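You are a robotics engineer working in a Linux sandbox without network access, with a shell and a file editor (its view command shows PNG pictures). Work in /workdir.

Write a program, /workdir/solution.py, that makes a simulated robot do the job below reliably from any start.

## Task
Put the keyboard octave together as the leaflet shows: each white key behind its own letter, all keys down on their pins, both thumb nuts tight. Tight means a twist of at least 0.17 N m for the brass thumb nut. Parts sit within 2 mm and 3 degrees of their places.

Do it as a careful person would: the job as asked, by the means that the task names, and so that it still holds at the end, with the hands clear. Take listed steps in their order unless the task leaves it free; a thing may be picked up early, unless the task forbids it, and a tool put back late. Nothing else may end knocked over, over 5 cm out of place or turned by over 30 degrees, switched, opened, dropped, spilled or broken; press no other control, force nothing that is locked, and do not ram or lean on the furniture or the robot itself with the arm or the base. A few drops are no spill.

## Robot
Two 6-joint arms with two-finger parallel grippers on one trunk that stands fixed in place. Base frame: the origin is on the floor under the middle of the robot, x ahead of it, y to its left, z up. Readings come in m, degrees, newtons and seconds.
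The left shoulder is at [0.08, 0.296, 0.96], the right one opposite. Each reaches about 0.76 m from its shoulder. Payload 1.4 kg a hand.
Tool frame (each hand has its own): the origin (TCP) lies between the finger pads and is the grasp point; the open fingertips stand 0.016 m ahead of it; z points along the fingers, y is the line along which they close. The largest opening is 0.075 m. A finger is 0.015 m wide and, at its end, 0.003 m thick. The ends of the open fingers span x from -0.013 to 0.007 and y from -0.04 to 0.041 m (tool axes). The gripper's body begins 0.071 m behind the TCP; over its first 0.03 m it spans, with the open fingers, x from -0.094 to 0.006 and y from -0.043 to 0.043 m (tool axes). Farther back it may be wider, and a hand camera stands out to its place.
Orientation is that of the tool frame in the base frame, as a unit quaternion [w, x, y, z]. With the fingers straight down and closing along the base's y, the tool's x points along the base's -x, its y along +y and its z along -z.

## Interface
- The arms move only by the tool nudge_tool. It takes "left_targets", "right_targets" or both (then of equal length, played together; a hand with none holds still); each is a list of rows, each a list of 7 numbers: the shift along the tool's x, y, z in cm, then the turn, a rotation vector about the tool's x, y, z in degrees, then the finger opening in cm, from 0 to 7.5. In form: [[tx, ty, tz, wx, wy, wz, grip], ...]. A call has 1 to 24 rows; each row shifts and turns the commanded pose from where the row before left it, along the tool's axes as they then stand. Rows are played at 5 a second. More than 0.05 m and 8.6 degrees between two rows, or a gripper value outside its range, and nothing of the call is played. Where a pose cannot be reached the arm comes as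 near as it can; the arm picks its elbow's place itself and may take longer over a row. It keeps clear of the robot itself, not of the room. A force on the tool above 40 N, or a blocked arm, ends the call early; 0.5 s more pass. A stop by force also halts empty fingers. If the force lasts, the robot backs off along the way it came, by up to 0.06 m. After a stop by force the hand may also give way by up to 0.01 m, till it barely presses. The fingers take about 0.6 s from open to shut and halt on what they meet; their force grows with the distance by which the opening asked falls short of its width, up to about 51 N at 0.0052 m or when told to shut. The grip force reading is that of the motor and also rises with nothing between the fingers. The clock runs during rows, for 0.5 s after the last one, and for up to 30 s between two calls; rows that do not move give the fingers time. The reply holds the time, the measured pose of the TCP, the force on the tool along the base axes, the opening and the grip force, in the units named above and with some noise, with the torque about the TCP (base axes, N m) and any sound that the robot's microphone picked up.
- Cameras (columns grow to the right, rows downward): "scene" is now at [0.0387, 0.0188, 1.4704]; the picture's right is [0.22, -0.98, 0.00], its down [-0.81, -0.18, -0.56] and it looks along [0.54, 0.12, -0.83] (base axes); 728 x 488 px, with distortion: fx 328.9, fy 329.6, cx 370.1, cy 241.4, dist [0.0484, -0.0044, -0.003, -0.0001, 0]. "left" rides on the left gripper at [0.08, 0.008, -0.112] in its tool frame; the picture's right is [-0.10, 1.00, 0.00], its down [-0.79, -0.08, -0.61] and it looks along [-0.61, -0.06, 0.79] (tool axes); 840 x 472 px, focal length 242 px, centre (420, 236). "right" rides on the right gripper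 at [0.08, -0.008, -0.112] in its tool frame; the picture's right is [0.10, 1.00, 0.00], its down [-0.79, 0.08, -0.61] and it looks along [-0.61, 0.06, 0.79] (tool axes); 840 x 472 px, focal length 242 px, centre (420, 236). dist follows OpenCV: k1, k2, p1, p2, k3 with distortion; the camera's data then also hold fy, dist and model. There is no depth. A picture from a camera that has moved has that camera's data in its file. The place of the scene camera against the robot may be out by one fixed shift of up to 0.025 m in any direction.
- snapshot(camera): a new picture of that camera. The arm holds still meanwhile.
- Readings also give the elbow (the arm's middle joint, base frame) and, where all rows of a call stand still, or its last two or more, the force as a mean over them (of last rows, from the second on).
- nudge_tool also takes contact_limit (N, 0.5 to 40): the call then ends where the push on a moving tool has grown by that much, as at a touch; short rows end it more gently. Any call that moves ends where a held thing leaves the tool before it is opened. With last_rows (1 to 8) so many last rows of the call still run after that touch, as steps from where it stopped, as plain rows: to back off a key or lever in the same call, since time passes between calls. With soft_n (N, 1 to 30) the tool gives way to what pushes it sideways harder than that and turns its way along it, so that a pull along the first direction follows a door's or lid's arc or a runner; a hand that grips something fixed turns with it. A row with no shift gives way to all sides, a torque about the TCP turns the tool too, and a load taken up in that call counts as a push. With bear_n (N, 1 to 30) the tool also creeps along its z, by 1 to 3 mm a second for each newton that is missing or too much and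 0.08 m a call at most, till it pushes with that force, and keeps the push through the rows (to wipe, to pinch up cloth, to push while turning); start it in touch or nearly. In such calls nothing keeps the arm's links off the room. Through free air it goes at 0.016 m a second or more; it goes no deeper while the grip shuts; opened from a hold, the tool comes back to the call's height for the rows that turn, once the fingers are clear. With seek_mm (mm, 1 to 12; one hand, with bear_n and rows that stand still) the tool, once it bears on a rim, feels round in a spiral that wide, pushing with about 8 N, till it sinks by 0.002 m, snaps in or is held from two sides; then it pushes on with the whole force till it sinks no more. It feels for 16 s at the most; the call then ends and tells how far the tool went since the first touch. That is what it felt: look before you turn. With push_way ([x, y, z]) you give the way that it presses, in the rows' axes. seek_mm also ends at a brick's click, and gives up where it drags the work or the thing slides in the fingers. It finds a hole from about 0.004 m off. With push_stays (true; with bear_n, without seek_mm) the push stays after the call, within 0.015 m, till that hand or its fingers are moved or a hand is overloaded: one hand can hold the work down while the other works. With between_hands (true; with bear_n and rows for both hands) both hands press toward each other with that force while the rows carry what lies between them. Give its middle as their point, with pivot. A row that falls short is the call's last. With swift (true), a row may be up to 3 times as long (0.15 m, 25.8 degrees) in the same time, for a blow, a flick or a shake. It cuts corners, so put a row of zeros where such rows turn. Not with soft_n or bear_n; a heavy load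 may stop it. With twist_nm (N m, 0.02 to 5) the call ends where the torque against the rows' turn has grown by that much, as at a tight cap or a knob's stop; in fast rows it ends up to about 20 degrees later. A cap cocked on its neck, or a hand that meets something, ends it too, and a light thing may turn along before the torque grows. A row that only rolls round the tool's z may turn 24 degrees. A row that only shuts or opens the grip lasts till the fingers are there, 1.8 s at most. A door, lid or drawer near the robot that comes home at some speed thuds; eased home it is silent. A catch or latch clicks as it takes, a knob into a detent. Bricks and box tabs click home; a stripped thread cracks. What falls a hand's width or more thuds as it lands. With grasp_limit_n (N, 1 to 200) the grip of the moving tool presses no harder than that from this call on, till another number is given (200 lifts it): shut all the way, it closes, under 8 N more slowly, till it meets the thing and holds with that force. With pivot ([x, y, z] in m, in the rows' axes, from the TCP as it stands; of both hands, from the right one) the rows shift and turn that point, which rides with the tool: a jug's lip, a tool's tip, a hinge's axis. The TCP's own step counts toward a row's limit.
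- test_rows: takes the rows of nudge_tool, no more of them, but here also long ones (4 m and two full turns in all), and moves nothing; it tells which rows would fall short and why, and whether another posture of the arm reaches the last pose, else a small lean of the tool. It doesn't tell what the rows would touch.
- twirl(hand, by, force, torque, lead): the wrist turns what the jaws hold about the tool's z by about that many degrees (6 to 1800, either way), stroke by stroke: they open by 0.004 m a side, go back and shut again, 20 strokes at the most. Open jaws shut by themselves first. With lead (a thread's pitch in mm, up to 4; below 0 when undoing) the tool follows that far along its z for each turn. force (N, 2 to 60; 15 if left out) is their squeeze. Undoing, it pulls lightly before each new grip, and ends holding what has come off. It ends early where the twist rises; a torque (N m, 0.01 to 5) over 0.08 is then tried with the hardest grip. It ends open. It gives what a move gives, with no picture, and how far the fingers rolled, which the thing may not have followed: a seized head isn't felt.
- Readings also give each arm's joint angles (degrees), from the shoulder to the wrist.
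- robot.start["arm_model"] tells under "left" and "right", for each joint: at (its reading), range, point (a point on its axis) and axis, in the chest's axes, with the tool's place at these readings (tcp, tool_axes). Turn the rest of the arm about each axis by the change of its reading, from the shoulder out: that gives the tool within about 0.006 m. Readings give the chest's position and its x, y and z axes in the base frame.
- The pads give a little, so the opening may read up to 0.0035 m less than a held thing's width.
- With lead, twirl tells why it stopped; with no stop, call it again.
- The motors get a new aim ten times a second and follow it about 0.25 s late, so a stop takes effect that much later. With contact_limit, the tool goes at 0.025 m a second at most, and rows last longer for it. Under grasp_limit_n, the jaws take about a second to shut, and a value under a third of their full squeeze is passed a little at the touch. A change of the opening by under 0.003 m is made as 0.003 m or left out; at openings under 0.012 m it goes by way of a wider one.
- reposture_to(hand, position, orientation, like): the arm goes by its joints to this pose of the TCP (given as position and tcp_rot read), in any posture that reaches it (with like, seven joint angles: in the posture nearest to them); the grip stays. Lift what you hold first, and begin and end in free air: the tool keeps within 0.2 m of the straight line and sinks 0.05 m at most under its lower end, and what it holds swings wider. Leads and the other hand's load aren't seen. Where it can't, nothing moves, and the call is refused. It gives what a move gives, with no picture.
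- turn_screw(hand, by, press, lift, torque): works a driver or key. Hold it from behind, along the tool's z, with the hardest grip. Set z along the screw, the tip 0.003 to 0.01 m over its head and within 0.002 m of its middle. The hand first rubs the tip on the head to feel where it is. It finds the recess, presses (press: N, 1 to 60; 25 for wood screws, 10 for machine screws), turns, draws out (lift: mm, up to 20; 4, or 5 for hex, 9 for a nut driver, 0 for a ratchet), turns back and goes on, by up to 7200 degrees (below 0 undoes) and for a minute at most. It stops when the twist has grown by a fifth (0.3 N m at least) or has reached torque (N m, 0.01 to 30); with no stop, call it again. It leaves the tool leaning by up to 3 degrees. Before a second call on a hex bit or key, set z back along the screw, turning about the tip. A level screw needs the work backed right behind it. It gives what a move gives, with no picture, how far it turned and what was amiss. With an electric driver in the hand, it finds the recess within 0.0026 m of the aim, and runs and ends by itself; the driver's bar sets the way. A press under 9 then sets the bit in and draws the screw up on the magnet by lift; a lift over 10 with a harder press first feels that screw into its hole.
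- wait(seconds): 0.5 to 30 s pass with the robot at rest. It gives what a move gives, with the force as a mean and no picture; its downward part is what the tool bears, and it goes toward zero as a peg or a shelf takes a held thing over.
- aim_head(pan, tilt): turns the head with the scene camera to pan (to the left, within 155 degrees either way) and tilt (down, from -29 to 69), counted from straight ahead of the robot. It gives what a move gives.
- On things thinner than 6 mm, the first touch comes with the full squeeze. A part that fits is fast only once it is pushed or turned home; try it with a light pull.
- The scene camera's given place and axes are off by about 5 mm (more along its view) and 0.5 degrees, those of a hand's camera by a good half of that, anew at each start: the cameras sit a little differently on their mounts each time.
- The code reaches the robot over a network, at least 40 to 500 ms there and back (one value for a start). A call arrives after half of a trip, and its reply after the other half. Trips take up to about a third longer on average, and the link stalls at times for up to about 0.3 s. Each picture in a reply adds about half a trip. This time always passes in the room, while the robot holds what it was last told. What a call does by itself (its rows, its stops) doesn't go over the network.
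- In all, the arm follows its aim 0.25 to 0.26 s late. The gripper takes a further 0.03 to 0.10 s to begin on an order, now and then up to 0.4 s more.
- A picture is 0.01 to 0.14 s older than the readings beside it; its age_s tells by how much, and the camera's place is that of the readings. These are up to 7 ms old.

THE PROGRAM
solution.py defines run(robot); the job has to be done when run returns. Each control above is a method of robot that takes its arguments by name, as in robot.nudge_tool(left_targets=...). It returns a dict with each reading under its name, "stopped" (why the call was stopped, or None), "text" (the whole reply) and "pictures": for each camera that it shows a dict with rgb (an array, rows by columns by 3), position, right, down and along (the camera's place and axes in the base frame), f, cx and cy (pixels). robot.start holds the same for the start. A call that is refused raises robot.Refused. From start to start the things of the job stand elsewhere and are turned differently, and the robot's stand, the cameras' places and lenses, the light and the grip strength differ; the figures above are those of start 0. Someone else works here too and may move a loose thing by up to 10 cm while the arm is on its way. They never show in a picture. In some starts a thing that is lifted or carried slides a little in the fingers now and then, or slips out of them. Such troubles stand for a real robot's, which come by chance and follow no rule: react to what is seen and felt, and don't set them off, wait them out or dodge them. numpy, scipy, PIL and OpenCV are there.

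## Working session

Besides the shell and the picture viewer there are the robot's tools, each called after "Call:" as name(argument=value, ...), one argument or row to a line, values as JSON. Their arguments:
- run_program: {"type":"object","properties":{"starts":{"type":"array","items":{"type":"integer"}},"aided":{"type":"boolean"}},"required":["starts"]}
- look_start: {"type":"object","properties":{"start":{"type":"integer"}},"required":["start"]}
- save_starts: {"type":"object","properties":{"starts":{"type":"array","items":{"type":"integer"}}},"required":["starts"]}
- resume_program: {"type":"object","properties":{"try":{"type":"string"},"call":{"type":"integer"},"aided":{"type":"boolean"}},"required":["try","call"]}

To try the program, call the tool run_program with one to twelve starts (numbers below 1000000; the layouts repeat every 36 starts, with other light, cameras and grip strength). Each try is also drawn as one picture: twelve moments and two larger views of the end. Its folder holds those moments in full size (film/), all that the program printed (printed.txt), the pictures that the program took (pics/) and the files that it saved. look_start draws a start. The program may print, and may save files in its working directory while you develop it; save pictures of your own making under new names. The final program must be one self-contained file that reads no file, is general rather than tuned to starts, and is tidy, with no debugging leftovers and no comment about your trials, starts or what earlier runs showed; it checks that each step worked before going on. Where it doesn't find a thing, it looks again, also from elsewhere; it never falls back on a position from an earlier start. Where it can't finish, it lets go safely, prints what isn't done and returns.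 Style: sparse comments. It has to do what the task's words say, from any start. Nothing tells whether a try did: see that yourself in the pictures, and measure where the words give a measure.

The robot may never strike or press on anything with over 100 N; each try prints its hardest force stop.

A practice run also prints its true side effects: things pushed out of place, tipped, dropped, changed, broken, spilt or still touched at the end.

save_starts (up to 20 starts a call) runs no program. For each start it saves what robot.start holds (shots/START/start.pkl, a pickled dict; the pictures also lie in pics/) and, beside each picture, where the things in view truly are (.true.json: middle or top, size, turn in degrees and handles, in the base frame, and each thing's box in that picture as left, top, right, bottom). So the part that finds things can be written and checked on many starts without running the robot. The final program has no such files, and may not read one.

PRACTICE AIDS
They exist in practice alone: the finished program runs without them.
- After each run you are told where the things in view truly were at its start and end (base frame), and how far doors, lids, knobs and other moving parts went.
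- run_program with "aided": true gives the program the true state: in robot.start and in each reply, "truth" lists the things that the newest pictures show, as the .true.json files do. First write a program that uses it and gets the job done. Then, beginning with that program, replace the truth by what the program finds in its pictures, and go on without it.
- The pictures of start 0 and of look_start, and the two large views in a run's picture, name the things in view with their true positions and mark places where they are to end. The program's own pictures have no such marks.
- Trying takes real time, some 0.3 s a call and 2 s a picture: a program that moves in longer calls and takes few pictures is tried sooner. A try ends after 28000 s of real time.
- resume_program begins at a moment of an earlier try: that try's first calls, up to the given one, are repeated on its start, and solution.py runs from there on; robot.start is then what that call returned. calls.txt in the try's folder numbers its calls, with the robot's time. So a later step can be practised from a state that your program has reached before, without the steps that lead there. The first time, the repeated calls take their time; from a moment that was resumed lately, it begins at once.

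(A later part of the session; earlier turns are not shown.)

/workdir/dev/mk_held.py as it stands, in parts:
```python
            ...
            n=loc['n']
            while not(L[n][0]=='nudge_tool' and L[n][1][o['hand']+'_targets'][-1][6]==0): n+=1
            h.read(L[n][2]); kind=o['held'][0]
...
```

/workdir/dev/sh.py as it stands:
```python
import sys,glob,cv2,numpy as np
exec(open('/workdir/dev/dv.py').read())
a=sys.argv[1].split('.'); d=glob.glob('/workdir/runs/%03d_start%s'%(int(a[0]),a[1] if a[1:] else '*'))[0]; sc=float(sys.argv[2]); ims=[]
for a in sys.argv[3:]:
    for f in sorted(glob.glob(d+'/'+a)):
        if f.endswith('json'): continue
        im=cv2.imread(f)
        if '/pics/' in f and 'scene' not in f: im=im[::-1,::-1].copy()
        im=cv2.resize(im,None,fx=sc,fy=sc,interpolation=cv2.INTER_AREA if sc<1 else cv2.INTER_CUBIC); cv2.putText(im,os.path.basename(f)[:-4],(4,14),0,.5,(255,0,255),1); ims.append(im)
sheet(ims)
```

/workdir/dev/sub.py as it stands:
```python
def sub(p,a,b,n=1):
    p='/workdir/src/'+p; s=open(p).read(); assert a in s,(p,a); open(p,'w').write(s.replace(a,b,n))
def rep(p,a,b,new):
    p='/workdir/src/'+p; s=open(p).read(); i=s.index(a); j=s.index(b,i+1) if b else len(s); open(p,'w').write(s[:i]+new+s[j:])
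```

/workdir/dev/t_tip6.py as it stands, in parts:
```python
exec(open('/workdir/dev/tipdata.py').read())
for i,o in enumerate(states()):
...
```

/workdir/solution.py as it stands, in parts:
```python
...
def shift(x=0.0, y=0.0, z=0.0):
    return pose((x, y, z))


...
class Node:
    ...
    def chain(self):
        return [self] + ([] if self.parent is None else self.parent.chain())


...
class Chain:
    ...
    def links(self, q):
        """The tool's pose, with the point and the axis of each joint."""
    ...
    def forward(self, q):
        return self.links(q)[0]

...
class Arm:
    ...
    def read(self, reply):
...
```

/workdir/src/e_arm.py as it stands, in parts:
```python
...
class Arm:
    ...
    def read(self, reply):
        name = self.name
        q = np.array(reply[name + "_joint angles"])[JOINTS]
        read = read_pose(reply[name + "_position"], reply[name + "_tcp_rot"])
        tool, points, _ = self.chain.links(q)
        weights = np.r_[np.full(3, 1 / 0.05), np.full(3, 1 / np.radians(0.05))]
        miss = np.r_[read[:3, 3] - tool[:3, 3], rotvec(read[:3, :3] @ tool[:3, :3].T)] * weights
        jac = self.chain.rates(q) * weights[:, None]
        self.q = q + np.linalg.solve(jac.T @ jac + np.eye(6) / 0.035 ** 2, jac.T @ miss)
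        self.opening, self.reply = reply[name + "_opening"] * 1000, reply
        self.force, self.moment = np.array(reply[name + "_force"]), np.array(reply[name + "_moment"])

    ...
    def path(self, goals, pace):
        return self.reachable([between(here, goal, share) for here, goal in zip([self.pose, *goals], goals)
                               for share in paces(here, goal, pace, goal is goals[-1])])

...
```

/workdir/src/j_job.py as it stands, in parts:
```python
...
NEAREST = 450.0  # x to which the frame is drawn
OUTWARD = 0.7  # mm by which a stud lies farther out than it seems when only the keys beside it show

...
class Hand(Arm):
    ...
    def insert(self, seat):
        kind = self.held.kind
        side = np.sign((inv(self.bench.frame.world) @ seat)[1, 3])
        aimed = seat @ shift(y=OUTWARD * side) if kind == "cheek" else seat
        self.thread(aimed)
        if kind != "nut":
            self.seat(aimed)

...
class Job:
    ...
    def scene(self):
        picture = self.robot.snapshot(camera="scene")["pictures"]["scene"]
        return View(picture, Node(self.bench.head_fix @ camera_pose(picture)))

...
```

```bash
cd /workdir; mkdir -p bak/c033 && cp src/*.py bak/c033/; cat src/*.py > solution.py; python -m pyflakes solution.py 2>&1 | head; python - <<'E'
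import ast,re,collections
s=open('/workdir/solution.py').read(); t=ast.parse(s)
names=[n.name for n in ast.walk(t) if isinstance(n,(ast.FunctionDef,ast.ClassDef))]+[x.id for n in t.body if isinstance(n,ast.Assign) for tg in n.targets for x in ast.walk(tg) if isinstance(x,ast.Name)]
print([n for n in names if len(re.findall(r'\b%s\b'%n,s))<2])
for f in ast.walk(t):
    if isinstance(f,ast.FunctionDef):
        st={x.id for x in ast.walk(f) if isinstance(x,ast.Name) and isinstance(x.ctx,ast.Store)}|{a.arg for a in f.args.args}
        ld={x.id for x in ast.walk(f) if isinstance(x,ast.Name) and isinstance(x.ctx,ast.Load)}
        u=st-ld-{'_','self','cls'}
        if u: print(f.name,u)
import builtins
g={}; exec(s,g)
for f in ast.walk(t):
    if isinstance(f,ast.FunctionDef) and f.col_offset<=4:
        st={x.id for x in ast.walk(f) if isinstance(x,ast.Name) and isinstance(x.ctx,ast.Store)}|{a.arg for a in ast.walk(f) if isinstance(a,ast.arg)}|{x.name for x in ast.walk(f) if isinstance(x,(ast.FunctionDef,ast.ExceptHandler))}
        u={x.id for x in ast.walk(f) if isinstance(x,ast.Name) and isinstance(x.ctx,ast.Load)}-st-set(g)-set(dir(builtins))
        if u: print('UNDEF',f.name,u)
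print(max(map(len,s.splitlines())),len(s.splitlines()))
E
sed -n '/def outward/,/def inspect/p' solution.py
```

```text
python3.13: No module named pyflakes
['run']
read {'points'}
UNDEF rate {'maps', 'reach', 'edges', 'centre'}
UNDEF misses {'arm', 'scale', 'weights', 'middle', 'sights'}
140 2418
    def outward(self, place):
        return unit((place[:3, 3] - self.chain.points[0]) * [1, 1, 0])

    def work_down(self, place, hole, end=None):
        """Lowers the held part to a pose, and rubs it about under a light push while one of its holes catches."""
        rub, bias, point, outward = [], np.zeros(3), apply(place, hole), self.outward(place @ shift(*hole))
        for size in (-4, 5, -6, -6, 0):
            goal = shift(*bias) @ place @ inv(self.held.local)
            self.follow(self.path([goal], 2.5) + self.reachable([move @ goal for move in rub]), learn=False)
            self.sight()
            spot = self.spot(hole, place)
            if spot[2] > 2.8:
                bias = np.clip(bias - place[:3, :2] @ np.clip(1.5 * spot[:2], -2, 2), -4, 4) * [1, 1, 0]
                rub = [shift(*size * slow * outward + 3.2 * fast * np.cross(UP, outward)) for slow, fast in RASTER]
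            elif end is not None and self.spot(end, place)[2] > 2.8:
                bias *= 0.5
                rub = [shift(*size / 2 * slow * place[:3, 0]) @ about(point, turn(z=1.3 * fast)) for slow, fast in RASTER]
            else:
                return True
        return False

    def thread(self, seat):
        """Gets the held part's first hole over its pin."""
        kind = self.held.kind
        hole, _, meets, _, _ = fitting(kind)
        lean, depth = about(hole, turn(y=-3.0 * (kind == "rail"))), 8.5 if kind == "nut" else 5.0
        self.fix = self.frame_fix
        self.travel(seat @ shift(z=meets + 14) @ lean @ inv(self.held.local))
        self.sight(wide=True)
        for x, y in DETOURS:
            arc, touch = self.arc(apply(self.held.local, hole)), seat @ shift(x, y, meets) @ lean
            self.align(shift(*arc * 3 / arc[2]) @ touch, hole, (0.5, 0.42, 1.2, 1.2, 1.2, 0.7), True)
            self.dip(apply(self.held.local, hole), seat[2, 3] + meets - 3)
            if kind in ON_STUDS:
                self.work_down(shift(z=-depth) @ touch, hole)
            else:
                if self.spot(hole, seat)[2] < meets - 0.8:
                    self.lower(shift(z=-depth) @ touch @ inv(self.held.local), apply(self.held.local, hole), 1.5, 6)
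                self.sight()
            spot = self.spot(hole, seat)
            if spot[2] < meets - depth + (2.8 if kind == "nut" else 2.5) and np.abs(spot[:2]).max() < 4:
                return
            self.move(shift(z=4.5) @ touch @ inv(self.held.local), pace=5, learn=False)
            self.sight()
        raise Trouble(f"the {describe(kind)} doesn't go onto its pin")

    def pass_ledge(self, seat, detour, hole, end=None):
        """Works the held part past the shoulders of its studs. A part that has caught is first lifted and aimed anew."""
        ledge, aimed = SHANK_TOP - (inv(self.bench.frame.world) @ seat)[2, 3], detour @ seat
        if max(self.spot(point, seat)[2] for point in (hole, end or hole)) < ledge - 3.2:
            return True
        if detour[:2, 3].any():
            self.move(aimed @ shift(z=ledge + 3) @ inv(self.held.local), pace=5, learn=False)
            self.sight()
            self.align(aimed @ shift(z=ledge + 3), hole, (0.7, 0.5, 1.5, 1.0, 1.0, 0.5), rounds=2)
        return self.work_down(aimed @ shift(z=ledge - 6), hole, end)

    def seat(self, seat):
        """Turns the threaded part about its pin till it is in line, and lowers it."""
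        kind = self.held.kind
        hole, end, _, meets, rest = fitting(kind)
        length = end[0] - hole[0]
        lean = shift(z=-8) @ about(hole, turn(y=-2.4)) if kind == "rail" else EYE
        for side, inward in ((0, 0), (0, 1), (0.7, 2), (-0.7, -0.5), (1.4, 1.5), (-1.4, 0.5)):
            nearer = shift(*-inward * self.outward(seat))
            if kind == "cheek" and not self.pass_ledge(seat, nearer, hole):
                continue
            x, y, _ = np.clip(self.spot(hole, seat), -1.2, 1.2) * (kind != "rail")
            lined = seat @ shift(x, y) @ about(hole, turn(z=np.degrees((side - y) / length)))
            if self.spot(end, seat)[2] > meets - 2.5 or kind not in ON_STUDS:
                self.align(lined @ shift(z=meets + 2.5) @ lean, hole, (1.6, 1.0, 1.5, 1.3, 1.0, np.degrees(0.5 / abs(length))), rounds=3)
            if kind in ON_STUDS and self.spot(end, seat)[2] > meets - 4 and not self.work_down(lined @ shift(z=meets - 6), hole, end):
                continue
            if kind == "rail" and not self.pass_ledge(lined, nearer, hole, end):
                continue
            self.lower(lined @ shift(z=rest) @ inv(self.held.local), apply(self.held.local, hole))
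            self.sight()
            if max(self.spot(hole, seat)[2], self.spot(end, seat)[2]) < {"cheek": 14.0, "F": 9.8}.get(kind, 7.5):
                return
        raise Trouble(f"the {describe(kind)} doesn't go down")

    def insert(self, seat):
        kind = self.held.kind
        side = np.sign((inv(self.bench.frame.world) @ seat)[1, 3])
        aimed = seat @ shift(y=OUTWARD * side) if kind == "cheek" else seat
        self.thread(aimed)
        if kind != "nut":
            self.seat(aimed)

    def inspect(self, kind, seat, wide=False):
```

```bash
cd /workdir; python - <<'E'
import sys; sys.path.insert(0,'/workdir/dev')
from sub import *
sub('j_job.py','aimed = seat @ shift(y=OUTWARD * side) if','aimed = seat @ shift(-STUD_OFFSET, STUD_OFFSET * side) if')
rep('j_job.py','OUTWARD = 0.7','\n','STUD_OFFSET = 0.65  # mm by which a stud lies nearer and farther out than it seems when only the keys beside it show')
sub('e_arm.py','        tool, points, _ = self.chain.links(q)\n','        tool = self.chain.forward(q)\n')
E
cat src/*.py > solution.py; cp src/*.py bak/c033/; python -c "exec(open('/workdir/solution.py').read())"; grep -n OUTWARD solution.py
```

```text
(no output)
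```

Call:
run_program(
  starts=[22,23,24,25,26,27,28,29,30,31,32,33],
)

```text
start 22: the program ran to its end; ended at 1851 s after 1013 calls; force stops 0; side effects: none; picture: runs/033_start22/film.png
truly, at the start (base frame, m): red dot key middle [0.352, 0.143, 0.748], turned -89.0 degrees; orange dot key middle [0.649, 0.21, 0.748], turned -75.0 degrees; yellow dot key middle [0.408, 0.26, 0.748], turned -85.0 degrees; green dot key middle [0.393, 0.092, 0.748], turned -92.0 degrees; teal dot key middle [0.55, 0.144, 0.748], turned -94.0 degrees; blue dot key middle [0.564, 0.078, 0.748], turned -104.0 degrees; purple dot key middle [0.385, 0.199, 0.748], turned -91.0 degrees; black key middle [0.39, -0.236, 0.754], turned -95.0 degrees; black key middle [0.336, -0.29, 0.754], turned -104.0 degrees; black key middle [0.34, -0.338, 0.754], turned -93.0 degrees; black key middle [0.483, -0.433, 0.754], turned -77.0 degrees; black key middle [0.339, -0.389, 0.754], turned -70.0 degrees; cheek block middle [0.64, -0.212, 0.751], turned -2.0 degrees; cheek block middle [0.518, -0.312, 0.751], turned -84.0 degrees; stop rail middle [0.321, -0.077, 0.746], turned -93.0 degrees; brass thumb nut middle [0.564, -0.254, 0.747], turned -112.0 degrees
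truly, at the end (base frame, m): red dot key middle [0.469, -0.011, 0.773], turned -90.0 degrees; orange dot key middle [0.469, -0.035, 0.773], turned -90.0 degrees; yellow dot key middle [0.469, -0.058, 0.773], turned -89.0 degrees; green dot key middle [0.47, -0.082, 0.773], turned -90.0 degrees; teal dot key middle [0.47, -0.105, 0.773], turned -89.0 degrees; blue dot key middle [0.47, -0.128, 0.773], turned -90.0 degrees; purple dot key middle [0.47, -0.152, 0.773], turned -90.0 degrees; black key middle [0.494, -0.116, 0.779], turned -90.0 degrees; black key middle [0.493, -0.02, 0.779], turned -90.0 degrees; black key middle [0.493, -0.09, 0.779], turned -90.0 degrees; black key middle [0.493, -0.143, 0.779], turned -90.0 degrees; black key middle [0.493, -0.049, 0.779], turned -90.0 degrees; cheek block middle [0.475, -0.179, 0.772], turned -90.0 degrees; cheek block middle [0.474, 0.016, 0.772], turned -90.0 degrees; stop rail middle [0.533, -0.081, 0.788], turned -90.0 degrees; brass thumb nut middle [0.535, -0.178, 0.801], turned -108.0 degrees
The keyboard octave is together, and both thumb nuts are tight.

start 23: the program ran to its end; ended at 1793 s after 927 calls; force stops 0; side effects: none; picture: runs/033_start23/film.png
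truly, at the start (base frame, m): red dot key middle [0.436, 0.199, 0.748], turned -89.0 degrees; orange dot key middle [0.605, 0.24, 0.748], turned -94.0 degrees; yellow dot key middle [0.513, 0.304, 0.748], turned -74.0 degrees; green dot key middle [0.417, 0.141, 0.748], turned -95.0 degrees; teal dot key middle [0.612, 0.193, 0.748], turned -90.0 degrees; blue dot key middle [0.614, 0.147, 0.748], turned -96.0 degrees; purple dot key middle [0.43, 0.246, 0.748], turned -90.0 degrees; black key middle [0.384, -0.198, 0.754], turned -90.0 degrees; black key middle [0.461, -0.239, 0.754], turned -93.0 degrees; black key middle [0.417, -0.292, 0.754], turned -92.0 degrees; black key middle [0.424, -0.328, 0.754], turned -96.0 degrees; black key middle [0.487, -0.421, 0.754], turned -65.0 degrees; cheek block middle [0.672, -0.398, 0.751], turned -8.0 degrees; cheek block middle [0.586, -0.197, 0.751], turned -86.0 degrees; stop rail middle [0.384, -0.06, 0.746], turned -79.0 degrees; brass thumb nut middle [0.579, -0.282, 0.747], turned -118.0 degrees
truly, at the end (base frame, m): red dot key middle [0.462, 0.041, 0.773], turned -89.0 degrees; orange dot key middle [0.462, 0.017, 0.773], turned -88.0 degrees; yellow dot key middle [0.463, -0.007, 0.773], turned -88.0 degrees; green dot key middle [0.464, -0.03, 0.773], turned -89.0 degrees; teal dot key middle [0.464, -0.054, 0.773], turned -89.0 degrees; blue dot key middle [0.464, -0.077, 0.773], turned -88.0 degrees; purple dot key middle [0.466, -0.101, 0.773], turned -89.0 degrees; black key middle [0.485, 0.032, 0.779], turned -88.0 degrees; black key middle [0.489, -0.091, 0.779], turned -89.0 degrees; black key middle [0.487, 0.003, 0.779], turned -88.0 degrees; black key middle [0.488, -0.038, 0.779], turned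 -89.0 degrees; black key middle [0.488, -0.064, 0.779], turned -89.0 degrees; cheek block middle [0.47, -0.128, 0.772], turned -89.0 degrees; cheek block middle [0.466, 0.067, 0.772], turned -89.0 degrees; stop rail middle [0.528, -0.028, 0.788], turned -88.0 degrees; brass thumb nut middle [0.531, -0.126, 0.801], turned -112.0 degrees
The keyboard octave is together, and both thumb nuts are tight.

start 24: the program ran to its end; ended at 1549 s after 839 calls; force stops 0; side effects: none; picture: runs/033_start24/film.png
truly, at the start (base frame, m): red dot key middle [0.331, 0.295, 0.748], turned -96.0 degrees; orange dot key middle [0.508, 0.37, 0.748], turned -88.0 degrees; yellow dot key middle [0.332, 0.396, 0.748], turned -81.0 degrees; green dot key middle [0.321, 0.22, 0.748], turned -83.0 degrees; teal dot key middle [0.517, 0.28, 0.748], turned -94.0 degrees; blue dot key middle [0.508, 0.217, 0.748], turned -86.0 degrees; purple dot key middle [0.33, 0.346, 0.748], turned -90.0 degrees; black key middle [0.359, -0.102, 0.754], turned -95.0 degrees; black key middle [0.31, -0.14, 0.754], turned -86.0 degrees; black key middle [0.327, -0.184, 0.754], turned -86.0 degrees; black key middle [0.315, -0.23, 0.754], turned -92.0 degrees; black key middle [0.33, -0.315, 0.754], turned -58.0 degrees; cheek block middle [0.481, -0.147, 0.751], turned -95.0 degrees; cheek block middle [0.54, -0.33, 0.751], turned -97.0 degrees; stop rail middle [0.312, 0.048, 0.746], turned -90.0 degrees; brass thumb nut middle [0.411, -0.201, 0.747], turned 131.0 degrees
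truly, at the end (base frame, m): red dot key middle [0.46, 0.141, 0.773], turned -90.0 degrees; orange dot key middle [0.46, 0.117, 0.773], turned -90.0 degrees; yellow dot key middle [0.46, 0.093, 0.773], turned -90.0 degrees; green dot key middle [0.461, 0.07, 0.773], turned -90.0 degrees; teal dot key middle [0.461, 0.046, 0.773], turned -90.0 degrees; blue dot key middle [0.46, 0.023, 0.773], turned -90.0 degrees; purple dot key middle [0.461, -0.001, 0.773], turned -90.0 degrees; black key middle [0.484, 0.009, 0.779], turned -90.0 degrees; black key middle [0.484, 0.132, 0.779], turned -90.0 degrees; black key middle [0.484, 0.102, 0.779], turned -90.0 degrees; black key middle [0.484, 0.035, 0.779], turned -90.0 degrees; black key middle [0.484, 0.062, 0.779], turned -90.0 degrees; cheek block middle [0.464, 0.168, 0.772], turned -90.0 degrees; cheek block middle [0.465, -0.027, 0.772], turned -90.0 degrees; stop rail middle [0.525, 0.07, 0.788], turned -90.0 degrees; brass thumb nut middle [0.525, 0.168, 0.801], turned 159.0 degrees
The keyboard octave is together, and both thumb nuts are tight.

start 25: the program ran to its end; ended at 1635 s after 911 calls; force stops 0; side effects: none; picture: runs/033_start25/film.png
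truly, at the start (base frame, m): red dot key middle [0.31, 0.2, 0.748], turned -84.0 degrees; orange dot key middle [0.508, 0.296, 0.748], turned -109.0 degrees; yellow dot key middle [0.305, 0.307, 0.748], turned -93.0 degrees; green dot key middle [0.325, 0.137, 0.748], turned -87.0 degrees; teal dot key middle [0.499, 0.201, 0.748], turned -94.0 degrees; blue dot key middle [0.499, 0.147, 0.748], turned -88.0 degrees; purple dot key middle [0.33, 0.246, 0.748], turned -90.0 degrees; black key middle [0.289, -0.183, 0.754], turned -110.0 degrees; black key middle [0.291, -0.236, 0.754], turned 91.0 degrees; black key middle [0.348, -0.278, 0.754], turned -103.0 degrees; black key middle [0.331, -0.323, 0.754], turned -89.0 degrees; black key middle [0.359, -0.4, 0.754], turned -91.0 degrees; cheek block middle [0.667, -0.363, 0.751], turned -50.0 degrees; cheek block middle [0.508, -0.225, 0.751], turned -68.0 degrees; stop rail middle [0.25, -0.029, 0.746], turned -89.0 degrees; brass thumb nut middle [0.445, -0.328, 0.747], turned -102.0 degrees
truly, at the end (base frame, m): red dot key middle [0.461, 0.041, 0.773], turned -90.0 degrees; orange dot key middle [0.461, 0.017, 0.773], turned -91.0 degrees; yellow dot key middle [0.46, -0.006, 0.773], turned -90.0 degrees; green dot key middle [0.461, -0.03, 0.773], turned -90.0 degrees; teal dot key middle [0.461, -0.054, 0.773], turned -90.0 degrees; blue dot key middle [0.461, -0.077, 0.773], turned -90.0 degrees; purple dot key middle [0.461, -0.101, 0.773], turned -90.0 degrees; black key middle [0.484, 0.031, 0.779], turned -91.0 degrees; black key middle [0.484, -0.092, 0.779], turned -90.0 degrees; black key middle [0.485, -0.039, 0.779], turned -91.0 degrees; black key middle [0.485, 0.003, 0.779], turned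 -90.0 degrees; black key middle [0.485, -0.066, 0.779], turned -90.0 degrees; cheek block middle [0.466, -0.127, 0.772], turned -90.0 degrees; cheek block middle [0.466, 0.067, 0.772], turned -90.0 degrees; stop rail middle [0.526, -0.03, 0.788], turned -90.0 degrees; brass thumb nut middle [0.526, 0.067, 0.801], turned -32.0 degrees
Looking again: the right arm stopped (stopped in row 5 (right hand): the held thing left the tool; the commanded pose is now the measured one).
Looking again: the right arm stopped (stopped in row 6 (right hand): the held thing left the tool; the commanded pose is now the measured one).
The keyboard octave is together, and both thumb nuts are tight.

start 26: the program ran to its end; ended at 1764 s after 951 calls; force stops 0; side effects: none; picture: runs/033_start26/film.png
truly, at the start (base frame, m): red dot key middle [0.408, 0.19, 0.748], turned -95.0 degrees; orange dot key middle [0.64, 0.238, 0.748], turned 88.0 degrees; yellow dot key middle [0.495, 0.305, 0.748], turned -90.0 degrees; green dot key middle [0.443, 0.135, 0.748], turned -94.0 degrees; teal dot key middle [0.599, 0.19, 0.748], turned -92.0 degrees; blue dot key middle [0.615, 0.123, 0.748], turned -82.0 degrees; purple dot key middle [0.418, 0.255, 0.748], turned -88.0 degrees; black key middle [0.394, -0.189, 0.754], turned -116.0 degrees; black key middle [0.391, -0.244, 0.754], turned -83.0 degrees; black key middle [0.432, -0.282, 0.754], turned -89.0 degrees; black key middle [0.392, -0.323, 0.754], turned -78.0 degrees; black key middle [0.421, -0.407, 0.754], turned -62.0 degrees; cheek block middle [0.6, -0.193, 0.751], turned 106.0 degrees; cheek block middle [0.609, -0.267, 0.751], turned -99.0 degrees; stop rail middle [0.373, -0.01,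 0.746], turned -106.0 degrees; brass thumb nut middle [0.505, -0.337, 0.747], turned -55.0 degrees
truly, at the end (base frame, m): red dot key middle [0.473, 0.037, 0.773], turned -89.0 degrees; orange dot key middle [0.473, 0.013, 0.773], turned -89.0 degrees; yellow dot key middle [0.474, -0.011, 0.773], turned -89.0 degrees; green dot key middle [0.474, -0.034, 0.773], turned -89.0 degrees; teal dot key middle [0.474, -0.057, 0.773], turned -89.0 degrees; blue dot key middle [0.474, -0.081, 0.773], turned -90.0 degrees; purple dot key middle [0.474, -0.104, 0.773], turned -90.0 degrees; black key middle [0.497, -0.001, 0.779], turned -90.0 degrees; black key middle [0.497, 0.028, 0.779], turned -90.0 degrees; black key middle [0.498, -0.095, 0.779], turned -89.0 degrees; black key middle [0.498, -0.043, 0.779], turned -90.0 degrees; black key middle [0.498, -0.069, 0.779], turned -90.0 degrees; cheek block middle [0.478, 0.064, 0.772], turned 91.0 degrees; cheek block middle [0.479, -0.132, 0.772], turned -89.0 degrees; stop rail middle [0.539, -0.033, 0.788], turned -90.0 degrees; brass thumb nut middle [0.538, 0.064, 0.801], turned -52.0 degrees
The keyboard octave is together, and both thumb nuts are tight.

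start 27: the program ran to its end; ended at 2470 s after 963 calls; force stops 0; side effects: none; picture: runs/033_start27/film.png
truly, at the start (base frame, m): red dot key middle [0.467, 0.195, 0.748], turned -93.0 degrees; orange dot key middle [0.703, 0.26, 0.748], turned -105.0 degrees; yellow dot key middle [0.519, 0.31, 0.748], turned -84.0 degrees; green dot key middle [0.473, 0.138, 0.748], turned -94.0 degrees; teal dot key middle [0.681, 0.193, 0.748], turned -90.0 degrees; blue dot key middle [0.646, 0.135, 0.748], turned -101.0 degrees; purple dot key middle [0.458, 0.248, 0.748], turned -96.0 degrees; black key middle [0.543, -0.195, 0.754], turned -95.0 degrees; black key middle [0.47, -0.242, 0.754], turned -80.0 degrees; black key middle [0.475, -0.292, 0.754], turned -93.0 degrees; black key middle [0.461, -0.324, 0.754], turned -90.0 degrees; black key middle [0.439, -0.378, 0.754], turned -96.0 degrees; cheek block middle [0.73, -0.145, 0.751], turned 173.0 degrees; cheek block middle [0.639, -0.434, 0.751], turned -89.0 degrees; stop rail middle [0.454, -0.046, 0.746], turned -74.0 degrees; brass thumb nut middle [0.596, -0.351, 0.747], turned -75.0 degrees
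truly, at the end (base frame, m): red dot key middle [0.455, -0.075, 0.773], turned -96.0 degrees; orange dot key middle [0.453, -0.098, 0.773], turned -96.0 degrees; yellow dot key middle [0.451, -0.121, 0.773], turned -96.0 degrees; green dot key middle [0.448, -0.144, 0.773], turned -96.0 degrees; teal dot key middle [0.446, -0.168, 0.773], turned -96.0 degrees; blue dot key middle [0.444, -0.191, 0.773], turned -96.0 degrees; purple dot key middle [0.44, -0.214, 0.773], turned -96.0 degrees; black key middle [0.47, -0.155, 0.779], turned -96.0 degrees; black key middle [0.425, -0.006, 0.746], turned 74.0 degrees; black key middle [0.468, -0.181, 0.779], turned -96.0 degrees; black key middle [0.475, -0.114, 0.779], turned -95.0 degrees; black key middle [0.478, -0.086, 0.779], turned -96.0 degrees; cheek block middle [0.73, -0.145, 0.751], turned 173.0 degrees; cheek block middle [0.639, -0.434, 0.751], turned -89.0 degrees; stop rail middle [0.59, -0.279, 0.746], turned -135.0 degrees; brass thumb nut middle [0.596, -0.351, 0.747], turned -75.0 degrees
Looking again: the left arm stopped (stopped in row 7 (left hand): the held thing left the tool; the commanded pose is now the measured one).
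Looking again: the left arm stopped (stopped in row 5 (left hand): the held thing left the tool; the commanded pose is now the measured one).
Looking again: the frame is not where it was.
Looking again: the right arm stopped (out of reach).
Looking again: the black key is not where it was.
Looking again: the black key is not where it was.
Looking again: the black key is not where it was.
Looking again: the black key is not where it was.
Looking again: the black key is not where it was.
Stopped because a step doesn't come to an end. Not done: black key A sharp, left cheek block, right cheek block, stop rail, left thumb nut, right thumb nut.

start 28: the program ran to its end; ended at 1990 s after 927 calls; force stops 0; side effects: none; picture: runs/033_start28/film.png
truly, at the start (base frame, m): red dot key middle [0.353, 0.253, 0.748], turned -92.0 degrees; orange dot key middle [0.562, 0.296, 0.748], turned -90.0 degrees; yellow dot key middle [0.516, 0.349, 0.748], turned -81.0 degrees; green dot key middle [0.362, 0.187, 0.748], turned -83.0 degrees; teal dot key middle [0.565, 0.248, 0.748], turned -89.0 degrees; blue dot key middle [0.575, 0.187, 0.748], turned -83.0 degrees; purple dot key middle [0.386, 0.293, 0.748], turned -90.0 degrees; black key middle [0.373, -0.138, 0.754], turned -84.0 degrees; black key middle [0.332, -0.196, 0.754], turned -90.0 degrees; black key middle [0.367, -0.235, 0.754], turned -95.0 degrees; black key middle [0.346, -0.275, 0.754], turned -88.0 degrees; black key middle [0.37, -0.353, 0.754], turned -115.0 degrees; cheek block middle [0.633, -0.023, 0.751], turned -5.0 degrees; cheek block middle [0.535, -0.212, 0.751], turned -81.0 degrees; stop rail middle [0.375, 0.017, 0.746], turned -89.0 degrees; brass thumb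 nut middle [0.608, -0.283, 0.747], turned -95.0 degrees
truly, at the end (base frame, m): red dot key middle [0.45, 0.092, 0.773], turned -91.0 degrees; orange dot key middle [0.45, 0.068, 0.773], turned -91.0 degrees; yellow dot key middle [0.45, 0.045, 0.773], turned -91.0 degrees; green dot key middle [0.45, 0.022, 0.773], turned -91.0 degrees; teal dot key middle [0.449, -0.002, 0.773], turned -91.0 degrees; blue dot key middle [0.449, -0.026, 0.773], turned -91.0 degrees; purple dot key middle [0.448, -0.049, 0.773], turned -91.0 degrees; black key middle [0.472, -0.04, 0.779], turned -90.0 degrees; black key middle [0.474, 0.083, 0.779], turned -91.0 degrees; black key middle [0.473, 0.012, 0.779], turned -91.0 degrees; black key middle [0.474, 0.054, 0.779], turned -91.0 degrees; black key middle [0.473, -0.014, 0.779], turned -92.0 degrees; cheek block middle [0.452, -0.076, 0.772], turned -91.0 degrees; cheek block middle [0.456, 0.119, 0.772], turned -91.0 degrees; stop rail middle [0.514, 0.021, 0.788], turned -91.0 degrees; brass thumb nut middle [0.512, -0.077, 0.801], turned -109.0 degrees
The keyboard octave is together, and both thumb nuts are tight.

start 29: the program ran to its end; ended at 1813 s after 944 calls; force stops 0; side effects: none; picture: runs/033_start29/film.png
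truly, at the start (base frame, m): red dot key middle [0.409, 0.144, 0.748], turned -99.0 degrees; orange dot key middle [0.71, 0.218, 0.748], turned 86.0 degrees; yellow dot key middle [0.405, 0.235, 0.748], turned -90.0 degrees; green dot key middle [0.43, 0.09, 0.748], turned -90.0 degrees; teal dot key middle [0.612, 0.143, 0.748], turned -90.0 degrees; blue dot key middle [0.601, 0.094, 0.748], turned -90.0 degrees; purple dot key middle [0.43, 0.196, 0.748], turned -90.0 degrees; black key middle [0.41, -0.225, 0.754], turned -98.0 degrees; black key middle [0.46, -0.276, 0.754], turned -91.0 degrees; black key middle [0.431, -0.331, 0.754], turned -74.0 degrees; black key middle [0.427, -0.384, 0.754], turned -93.0 degrees; black key middle [0.387, -0.429, 0.754], turned -81.0 degrees; cheek block middle [0.602, -0.251, 0.751], turned -90.0 degrees; cheek block middle [0.584, -0.326, 0.751], turned -80.0 degrees; stop rail middle [0.409, -0.061, 0.746], turned -96.0 degrees; brass thumb nut middle [0.636, -0.402, 0.747], turned -95.0 degrees
truly, at the end (base frame, m): red dot key middle [0.447, -0.011, 0.773], turned -89.0 degrees; orange dot key middle [0.447, -0.035, 0.773], turned -89.0 degrees; yellow dot key middle [0.447, -0.058, 0.773], turned -89.0 degrees; green dot key middle [0.448, -0.082, 0.773], turned -89.0 degrees; teal dot key middle [0.449, -0.105, 0.773], turned -89.0 degrees; blue dot key middle [0.449, -0.129, 0.773], turned -89.0 degrees; purple dot key middle [0.449, -0.152, 0.773], turned -89.0 degrees; black key middle [0.472, -0.049, 0.779], turned -89.0 degrees; black key middle [0.473, -0.143, 0.779], turned -89.0 degrees; black key middle [0.473, -0.116, 0.779], turned -89.0 degrees; black key middle [0.472, -0.09, 0.779], turned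 -89.0 degrees; black key middle [0.471, -0.02, 0.779], turned -88.0 degrees; cheek block middle [0.455, -0.179, 0.772], turned -89.0 degrees; cheek block middle [0.452, 0.016, 0.772], turned -89.0 degrees; stop rail middle [0.513, -0.081, 0.788], turned -89.0 degrees; brass thumb nut middle [0.515, -0.178, 0.801], turned -73.0 degrees
Looking again: the left arm stopped (stopped in row 5 (left hand): the held thing left the tool; the commanded pose is now the measured one).
The keyboard octave is together, and both thumb nuts are tight.

start 30: the program ran to its end; ended at 1596 s after 899 calls; force stops 0; side effects: none; picture: runs/033_start30/film.png
truly, at the start (base frame, m): red dot key middle [0.314, 0.192, 0.748], turned -86.0 degrees; orange dot key middle [0.491, 0.293, 0.748], turned -65.0 degrees; yellow dot key middle [0.328, 0.305, 0.748], turned -95.0 degrees; green dot key middle [0.334, 0.119, 0.748], turned -84.0 degrees; teal dot key middle [0.496, 0.191, 0.748], turned -94.0 degrees; blue dot key middle [0.501, 0.126, 0.748], turned -102.0 degrees; purple dot key middle [0.314, 0.245, 0.748], turned -88.0 degrees; black key middle [0.308, -0.191, 0.754], turned -92.0 degrees; black key middle [0.312, -0.249, 0.754], turned -87.0 degrees; black key middle [0.322, -0.292, 0.754], turned -88.0 degrees; black key middle [0.315, -0.328, 0.754], turned -97.0 degrees; black key middle [0.298, -0.39, 0.754], turned 117.0 degrees; cheek block middle [0.464, -0.206, 0.751], turned -97.0 degrees; cheek block middle [0.477, -0.272, 0.751], turned 100.0 degrees; stop rail middle [0.255, -0.042, 0.746], turned -90.0 degrees; brass thumb nut middle [0.425, -0.37, 0.747], turned -94.0 degrees
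truly, at the end (base frame, m): red dot key middle [0.459, 0.041, 0.773], turned -89.0 degrees; orange dot key middle [0.46, 0.017, 0.773], turned -90.0 degrees; yellow dot key middle [0.46, -0.007, 0.773], turned -90.0 degrees; green dot key middle [0.46, -0.03, 0.773], turned -89.0 degrees; teal dot key middle [0.46, -0.053, 0.773], turned -90.0 degrees; blue dot key middle [0.461, -0.077, 0.773], turned -90.0 degrees; purple dot key middle [0.461, -0.1, 0.773], turned -90.0 degrees; black key middle [0.483, 0.032, 0.779], turned -90.0 degrees; black key middle [0.484, 0.003, 0.779], turned -90.0 degrees; black key middle [0.484, -0.065, 0.779], turned -90.0 degrees; black key middle [0.484, -0.038, 0.779], turned -90.0 degrees; black key middle [0.484, -0.091, 0.779], turned -90.0 degrees; cheek block middle [0.465, 0.068, 0.772], turned -90.0 degrees; cheek block middle [0.465, -0.128, 0.772], turned 90.0 degrees; stop rail middle [0.524, -0.029, 0.788], turned -90.0 degrees; brass thumb nut middle [0.525, 0.068, 0.803], turned 151.0 degrees
The keyboard octave is together, and both thumb nuts are tight.

start 31: the program ran to its end; ended at 1983 s after 936 calls; force stops 0; side effects: none; picture: runs/033_start31/film.png
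truly, at the start (base frame, m): red dot key middle [0.49, 0.193, 0.748], turned -82.0 degrees; orange dot key middle [0.652, 0.295, 0.748], turned -84.0 degrees; yellow dot key middle [0.454, 0.304, 0.748], turned -75.0 degrees; green dot key middle [0.482, 0.129, 0.748], turned -90.0 degrees; teal dot key middle [0.666, 0.194, 0.748], turned -94.0 degrees; blue dot key middle [0.664, 0.126, 0.748], turned -89.0 degrees; purple dot key middle [0.48, 0.246, 0.748], turned -90.0 degrees; black key middle [0.43, -0.192, 0.754], turned -102.0 degrees; black key middle [0.496, -0.233, 0.754], turned -90.0 degrees; black key middle [0.463, -0.282, 0.754], turned -101.0 degrees; black key middle [0.454, -0.329, 0.754], turned -98.0 degrees; black key middle [0.495, -0.425, 0.754], turned -58.0 degrees; cheek block middle [0.65, -0.187, 0.751], turned -80.0 degrees; cheek block middle [0.626, -0.283, 0.751], turned -93.0 degrees; stop rail middle [0.448, -0.011, 0.746], turned 104.0 degrees; brass thumb nut middle [0.583, -0.349, 0.747], turned -99.0 degrees
truly, at the end (base frame, m): red dot key middle [0.473, 0.042, 0.773], turned -89.0 degrees; orange dot key middle [0.474, 0.018, 0.773], turned -89.0 degrees; yellow dot key middle [0.474, -0.005, 0.773], turned -89.0 degrees; green dot key middle [0.475, -0.029, 0.773], turned -89.0 degrees; teal dot key middle [0.475, -0.052, 0.773], turned -89.0 degrees; blue dot key middle [0.476, -0.076, 0.773], turned -89.0 degrees; purple dot key middle [0.476, -0.099, 0.773], turned -89.0 degrees; black key middle [0.497, 0.033, 0.779], turned -89.0 degrees; black key middle [0.5, -0.09, 0.779], turned -89.0 degrees; black key middle [0.498, -0.037, 0.779], turned -89.0 degrees; black key middle [0.498, 0.004, 0.779], turned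 -89.0 degrees; black key middle [0.499, -0.063, 0.779], turned -89.0 degrees; cheek block middle [0.482, -0.127, 0.772], turned -89.0 degrees; cheek block middle [0.478, 0.068, 0.772], turned -89.0 degrees; stop rail middle [0.539, -0.027, 0.788], turned 91.0 degrees; brass thumb nut middle [0.538, 0.07, 0.801], turned -73.0 degrees
The keyboard octave is together, and both thumb nuts are tight.

start 32: the program ran to its end; ended at 1459 s after 628 calls; force stops 0; side effects: key c on the floor; key d on the floor; key e on the floor; key f on the floor; key g on the floor; key a on the floor; picture: runs/033_start32/film.png
truly, at the start (base frame, m): red dot key middle [0.404, 0.339, 0.748], turned -86.0 degrees; orange dot key middle [0.612, 0.442, 0.748], turned -106.0 degrees; yellow dot key middle [0.429, 0.461, 0.748], turned -90.0 degrees; green dot key middle [0.416, 0.289, 0.748], turned -91.0 degrees; teal dot key middle [0.582, 0.331, 0.748], turned -90.0 degrees; blue dot key middle [0.609, 0.272, 0.748], turned -91.0 degrees; purple dot key middle [0.41, 0.398, 0.748], turned -92.0 degrees; black key middle [0.421, -0.049, 0.754], turned -82.0 degrees; black key middle [0.39, -0.095, 0.754], turned -91.0 degrees; black key middle [0.439, -0.142, 0.754], turned -87.0 degrees; black key middle [0.42, -0.183, 0.754], turned -95.0 degrees; black key middle [0.383, -0.257, 0.754], turned -104.0 degrees; cheek block middle [0.77, -0.2, 0.751], turned 88.0 degrees; cheek block middle [0.671, -0.129, 0.751], turned 78.0 degrees; stop rail middle [0.391, 0.095, 0.746], turned -71.0 degrees; brass thumb nut middle [0.505, -0.221, 0.747], turned -120.0 degrees
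truly, at the end (base frame, m): red dot key middle [-0.171, 0.818, 0.041], turned -39.0 degrees; cheek block middle [0.77, -0.2, 0.751], turned 88.0 degrees; cheek block middle [-0.2, 0.923, 0.031], turned 49.0 degrees; stop rail middle [0.563, 0.396, 0.746], turned -15.0 degrees; brass thumb nut middle [0.505, -0.221, 0.747], turned -120.0 degrees; brass thumb nut middle [0.503, -0.082, 0.747], turned -90.0 degrees; plum pincushion middle [0.395, -0.478, 0.755], turned -90.0 degrees; green thread spool middle [0.37, -0.405, 0.761], turned -90.0 degrees; red thread spool middle [0.37, -0.34, 0.761], turned -90.0 degrees; yellow thread spool middle [0.435, -0.405, 0.761], turned -90.0 degrees
Looking again: the cheek block is not on its seat.
Looking again: the frame is not where it was.
Looking again: the frame is not where it was.
Looking again: the frame is not where it was.
Looking again: the frame is not where it was.
Looking again: the frame is not where it was.
Looking again: the frame is not where it was.
Looking again: the frame is not where it was.
Stopped because the frame is not where it was. Not done: left cheek block, right cheek block, stop rail, left thumb nut, right thumb nut.

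start 33: the program ran to its end; ended at 1890 s after 862 calls; force stops 0; side effects: none; picture: runs/033_start33/film.png
truly, at the start (base frame, m): red dot key middle [0.42, 0.342, 0.748], turned -82.0 degrees; orange dot key middle [0.678, 0.42, 0.748], turned -88.0 degrees; yellow dot key middle [0.421, 0.467, 0.748], turned -90.0 degrees; green dot key middle [0.434, 0.287, 0.748], turned -86.0 degrees; teal dot key middle [0.63, 0.353, 0.748], turned -94.0 degrees; blue dot key middle [0.631, 0.284, 0.748], turned -99.0 degrees; purple dot key middle [0.413, 0.392, 0.748], turned -92.0 degrees; black key middle [0.399, -0.051, 0.754], turned -98.0 degrees; black key middle [0.389, -0.102, 0.754], turned -92.0 degrees; black key middle [0.393, -0.138, 0.754], turned -84.0 degrees; black key middle [0.405, -0.18, 0.754], turned -87.0 degrees; black key middle [0.457, -0.246, 0.754], turned -68.0 degrees; cheek block middle [0.577, -0.044, 0.751], turned -91.0 degrees; cheek block middle [0.672, -0.205, 0.751], turned -170.0 degrees; stop rail middle [0.385, 0.124, 0.746], turned -98.0 degrees; brass thumb nut middle [0.498, -0.133, 0.747], turned -94.0 degrees
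truly, at the end (base frame, m): red dot key middle [0.465, 0.193, 0.773], turned -90.0 degrees; orange dot key middle [0.466, 0.169, 0.773], turned -90.0 degrees; yellow dot key middle [0.465, 0.145, 0.773], turned -90.0 degrees; green dot key middle [0.465, 0.123, 0.773], turned -90.0 degrees; teal dot key middle [0.465, 0.099, 0.773], turned -90.0 degrees; blue dot key middle [0.465, 0.076, 0.773], turned -90.0 degrees; purple dot key middle [0.465, 0.052, 0.773], turned -91.0 degrees; black key middle [0.489, 0.114, 0.779], turned -91.0 degrees; black key middle [0.489, 0.184, 0.779], turned -90.0 degrees; black key middle [0.489, 0.154, 0.779], turned -90.0 degrees; black key middle [0.489, 0.087, 0.779], turned -90.0 degrees; black key middle [0.489, 0.061, 0.779], turned -90.0 degrees; cheek block middle [0.47, 0.22, 0.772], turned -90.0 degrees; cheek block middle [0.47, 0.025, 0.772], turned -90.0 degrees; stop rail middle [0.53, 0.121, 0.788], turned -90.0 degrees; brass thumb nut middle [0.531, 0.219, 0.801], turned -68.0 degrees
Looking again: the right camera doesn't make out the frame.
The keyboard octave is together, and both thumb nuts are tight.
```

```bash
cd /workdir; d=runs/033_start32; ls $d/film; cat $d/printed.txt | head; ls $d/pics | grep png | tail -60 | tr '\n' ' '; awk '{print}' $d/calls.txt | tail -130 | tr '\n' ';' | sed 's/nudge_tool/n/g; s/snapshot/S/g; s/ s / /g'
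```

```text
00_0s.png
01_70s.png
02_159s.png
03_252s.png
04_489s.png
05_751s.png
06_936s.png
07_1037s.png
08_1184s.png
09_1275s.png
10_1401s.png
11_1459s.png
Looking again: the cheek block is not on its seat.
Looking again: the frame is not where it was.
Looking again: the frame is not where it was.
Looking again: the frame is not where it was.
Looking again: the frame is not where it was.
Looking again: the frame is not where it was.
Looking again: the frame is not where it was.
Looking again: the frame is not where it was.
Stopped because the frame is not where it was. Not done: left cheek block, right cheek block, stop rail, left thumb nut, right thumb nut.
461_left.png 463_left.png 468_left.png 472_right.png 475_right.png 479_right.png 481_right.png 485_right.png 488_right.png 493_right.png 496_right.png 502_right.png 504_right.png 506_right.png 516_right.png 518_right.png 529_left.png 531_left.png 537_left.png 539_left.png 544_left.png 546_left.png 549_left.png 551_left.png 554_left.png 556_left.png 559_left.png 564_left.png 569_scene.png 571_scene.png 573_scene.png 577_left.png 582_scene.png 584_scene.png 586_scene.png 590_left.png 595_scene.png 597_scene.png 599_scene.png 603_left.png 608_scene.png 610_scene.png 612_scene.png 616_left.png 621_scene.png 623_scene.png 625_scene.png 630_left.png 635_scene.png 637_scene.png 639_scene.png 643_left.png 648_scene.png 650_scene.png 652_scene.png 656_left.png 661_scene.png 663_scene.png 665_scene.png 669_left.png 499 825.3 S;500 826.7 n;501 826.8 S;502 829.0 n;503 830.8 n;504 830.9 S;505 834.1 n;506 834.2 S;507 836.5 n;508 836.6 S;509 839.0 n;510 839.1 S;511 841.1 n;512 842.7 n;513 842.8 S;514 844.2 n;515 845.6 n;516 847.8 n;517 849.2 n;518 849.4 S;519 854.4 n;520 856.6 n;521 859.8 n;522 862.8 n;523 862.9 S;524 880.0 aim_head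;525 880.1 S;526 897.1 aim_head;527 897.1 S;528 916.5 aim_head;529 921.3 n;530 922.5 n;531 922.6 S;532 927.3 n;533 929.6 n;534 932.8 n;535 936.0 n;536 936.1 S;537 956.3 aim_head;538 956.4 S;539 977.5 aim_head;540 977.6 S;541 997.8 aim_head;542 1002.4 n;543 1003.6 n;544 1003.7 S;545 1008.0 n;546 1010.3 n;547 1013.5 n;548 1016.9 n;549 1017.0 S;550 1037.1 aim_head;551 1037.2 S;552 1056.6 aim_head;553 1056.7 S;554 1074.4 aim_head;555 1079.3 n;556 1080.5 n;557 1080.6 S;558 1085.1 n;559 1087.3 n;560 1090.5 n;561 1093.7 n;562 1093.8 S;563 1111.3 aim_head;564 1111.4 S;565 1130.5 aim_head;566 1130.6 S;567 1146.8 aim_head;568 1151.5 n;569 1152.7 n;570 1152.8 S;571 1157.6 n;572 1159.8 n;573 1163.0 n;574 1166.0 n;575 1166.1 S;576 1183.9 aim_head;577 1184.0 S;578 1201.5 aim_head;579 1201.6 S;580 1217.8 aim_head;581 1221.2 n;582 1224.4 n;583 1225.7 n;584 1225.8 S;585 1230.4 n;586 1232.7 n;587 1235.9 n;588 1239.1 n;589 1239.2 S;590 1257.2 aim_head;591 1257.2 S;592 1275.3 aim_head;593 1275.5 S;594 1293.2 aim_head;595 1297.8 n;596 1299.0 n;597 1299.1 S;598 1303.5 n;599 1305.8 n;600 1309.0 n;601 1312.0 n;602 1312.1 S;603 1329.5 aim_head;604 1329.6 S;605 1347.2 aim_head;606 1347.3 S;607 1364.9 aim_head;608 1369.5 n;609 1370.7 n;610 1370.8 S;611 1374.9 n;612 1377.1 n;613 1380.3 n;614 1383.3 n;615 1383.4 S;616 1401.2 aim_head;617 1401.2 S;618 1420.1 aim_head;619 1420.2 S;620 1437.2 aim_head;621 1441.8 n;622 1443.1 n;623 1443.2 S;624 1447.5 n;625 1449.7 n;626 1450.9 n;627 1453.2 n;628 1458.6 n;
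```

View /workdir/runs/033_start32/film.png

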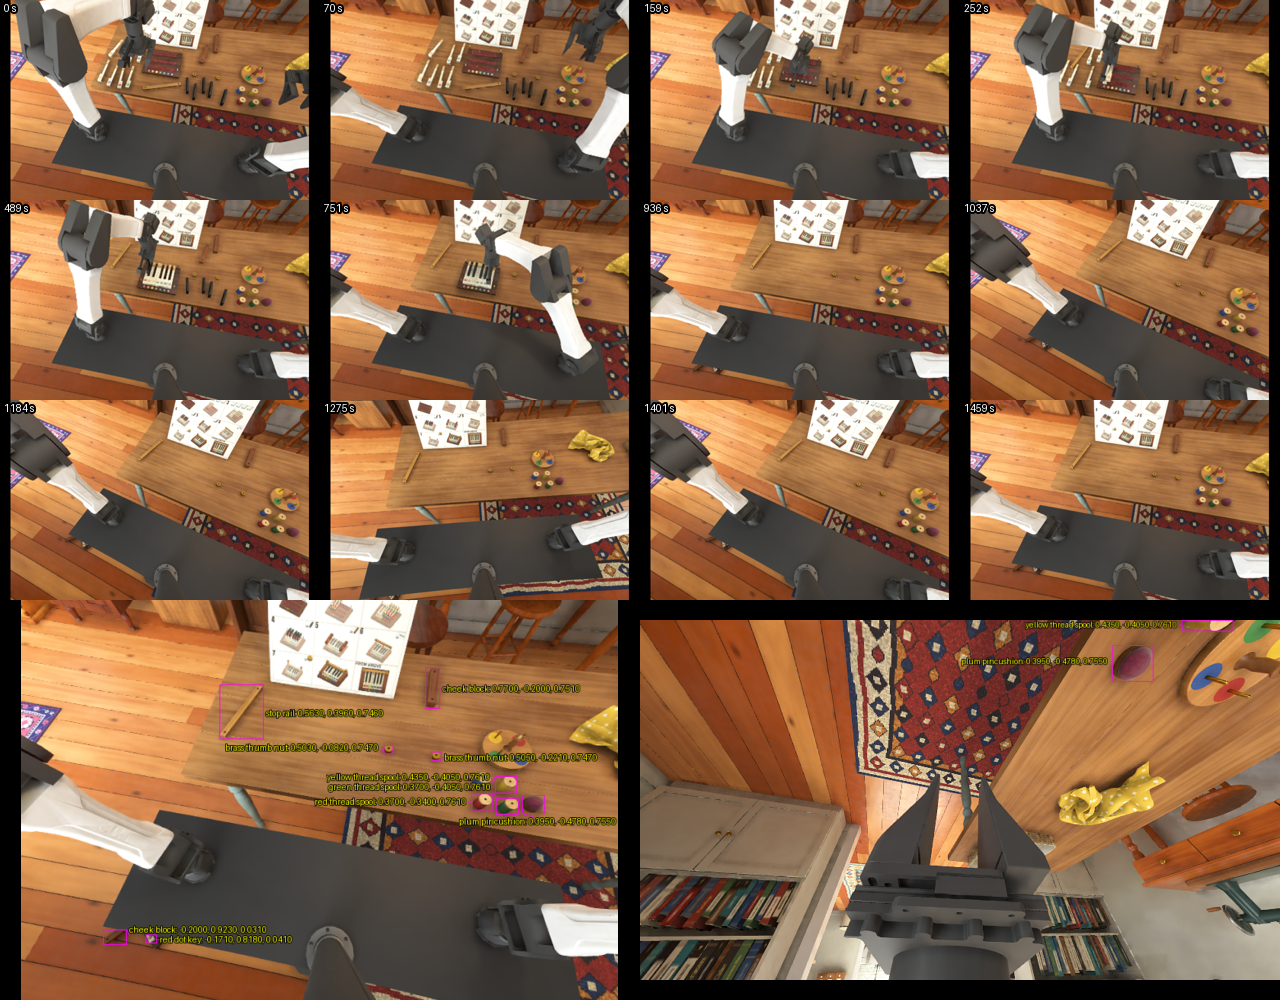

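```bash
cd /workdir; python dev/sh.py 33.32 0.6 'pics/54[69]_left*' 'pics/55[1469]_left*' 'pics/564_left*' 'pics/569_scene*' 
```

```text
(no output)
```

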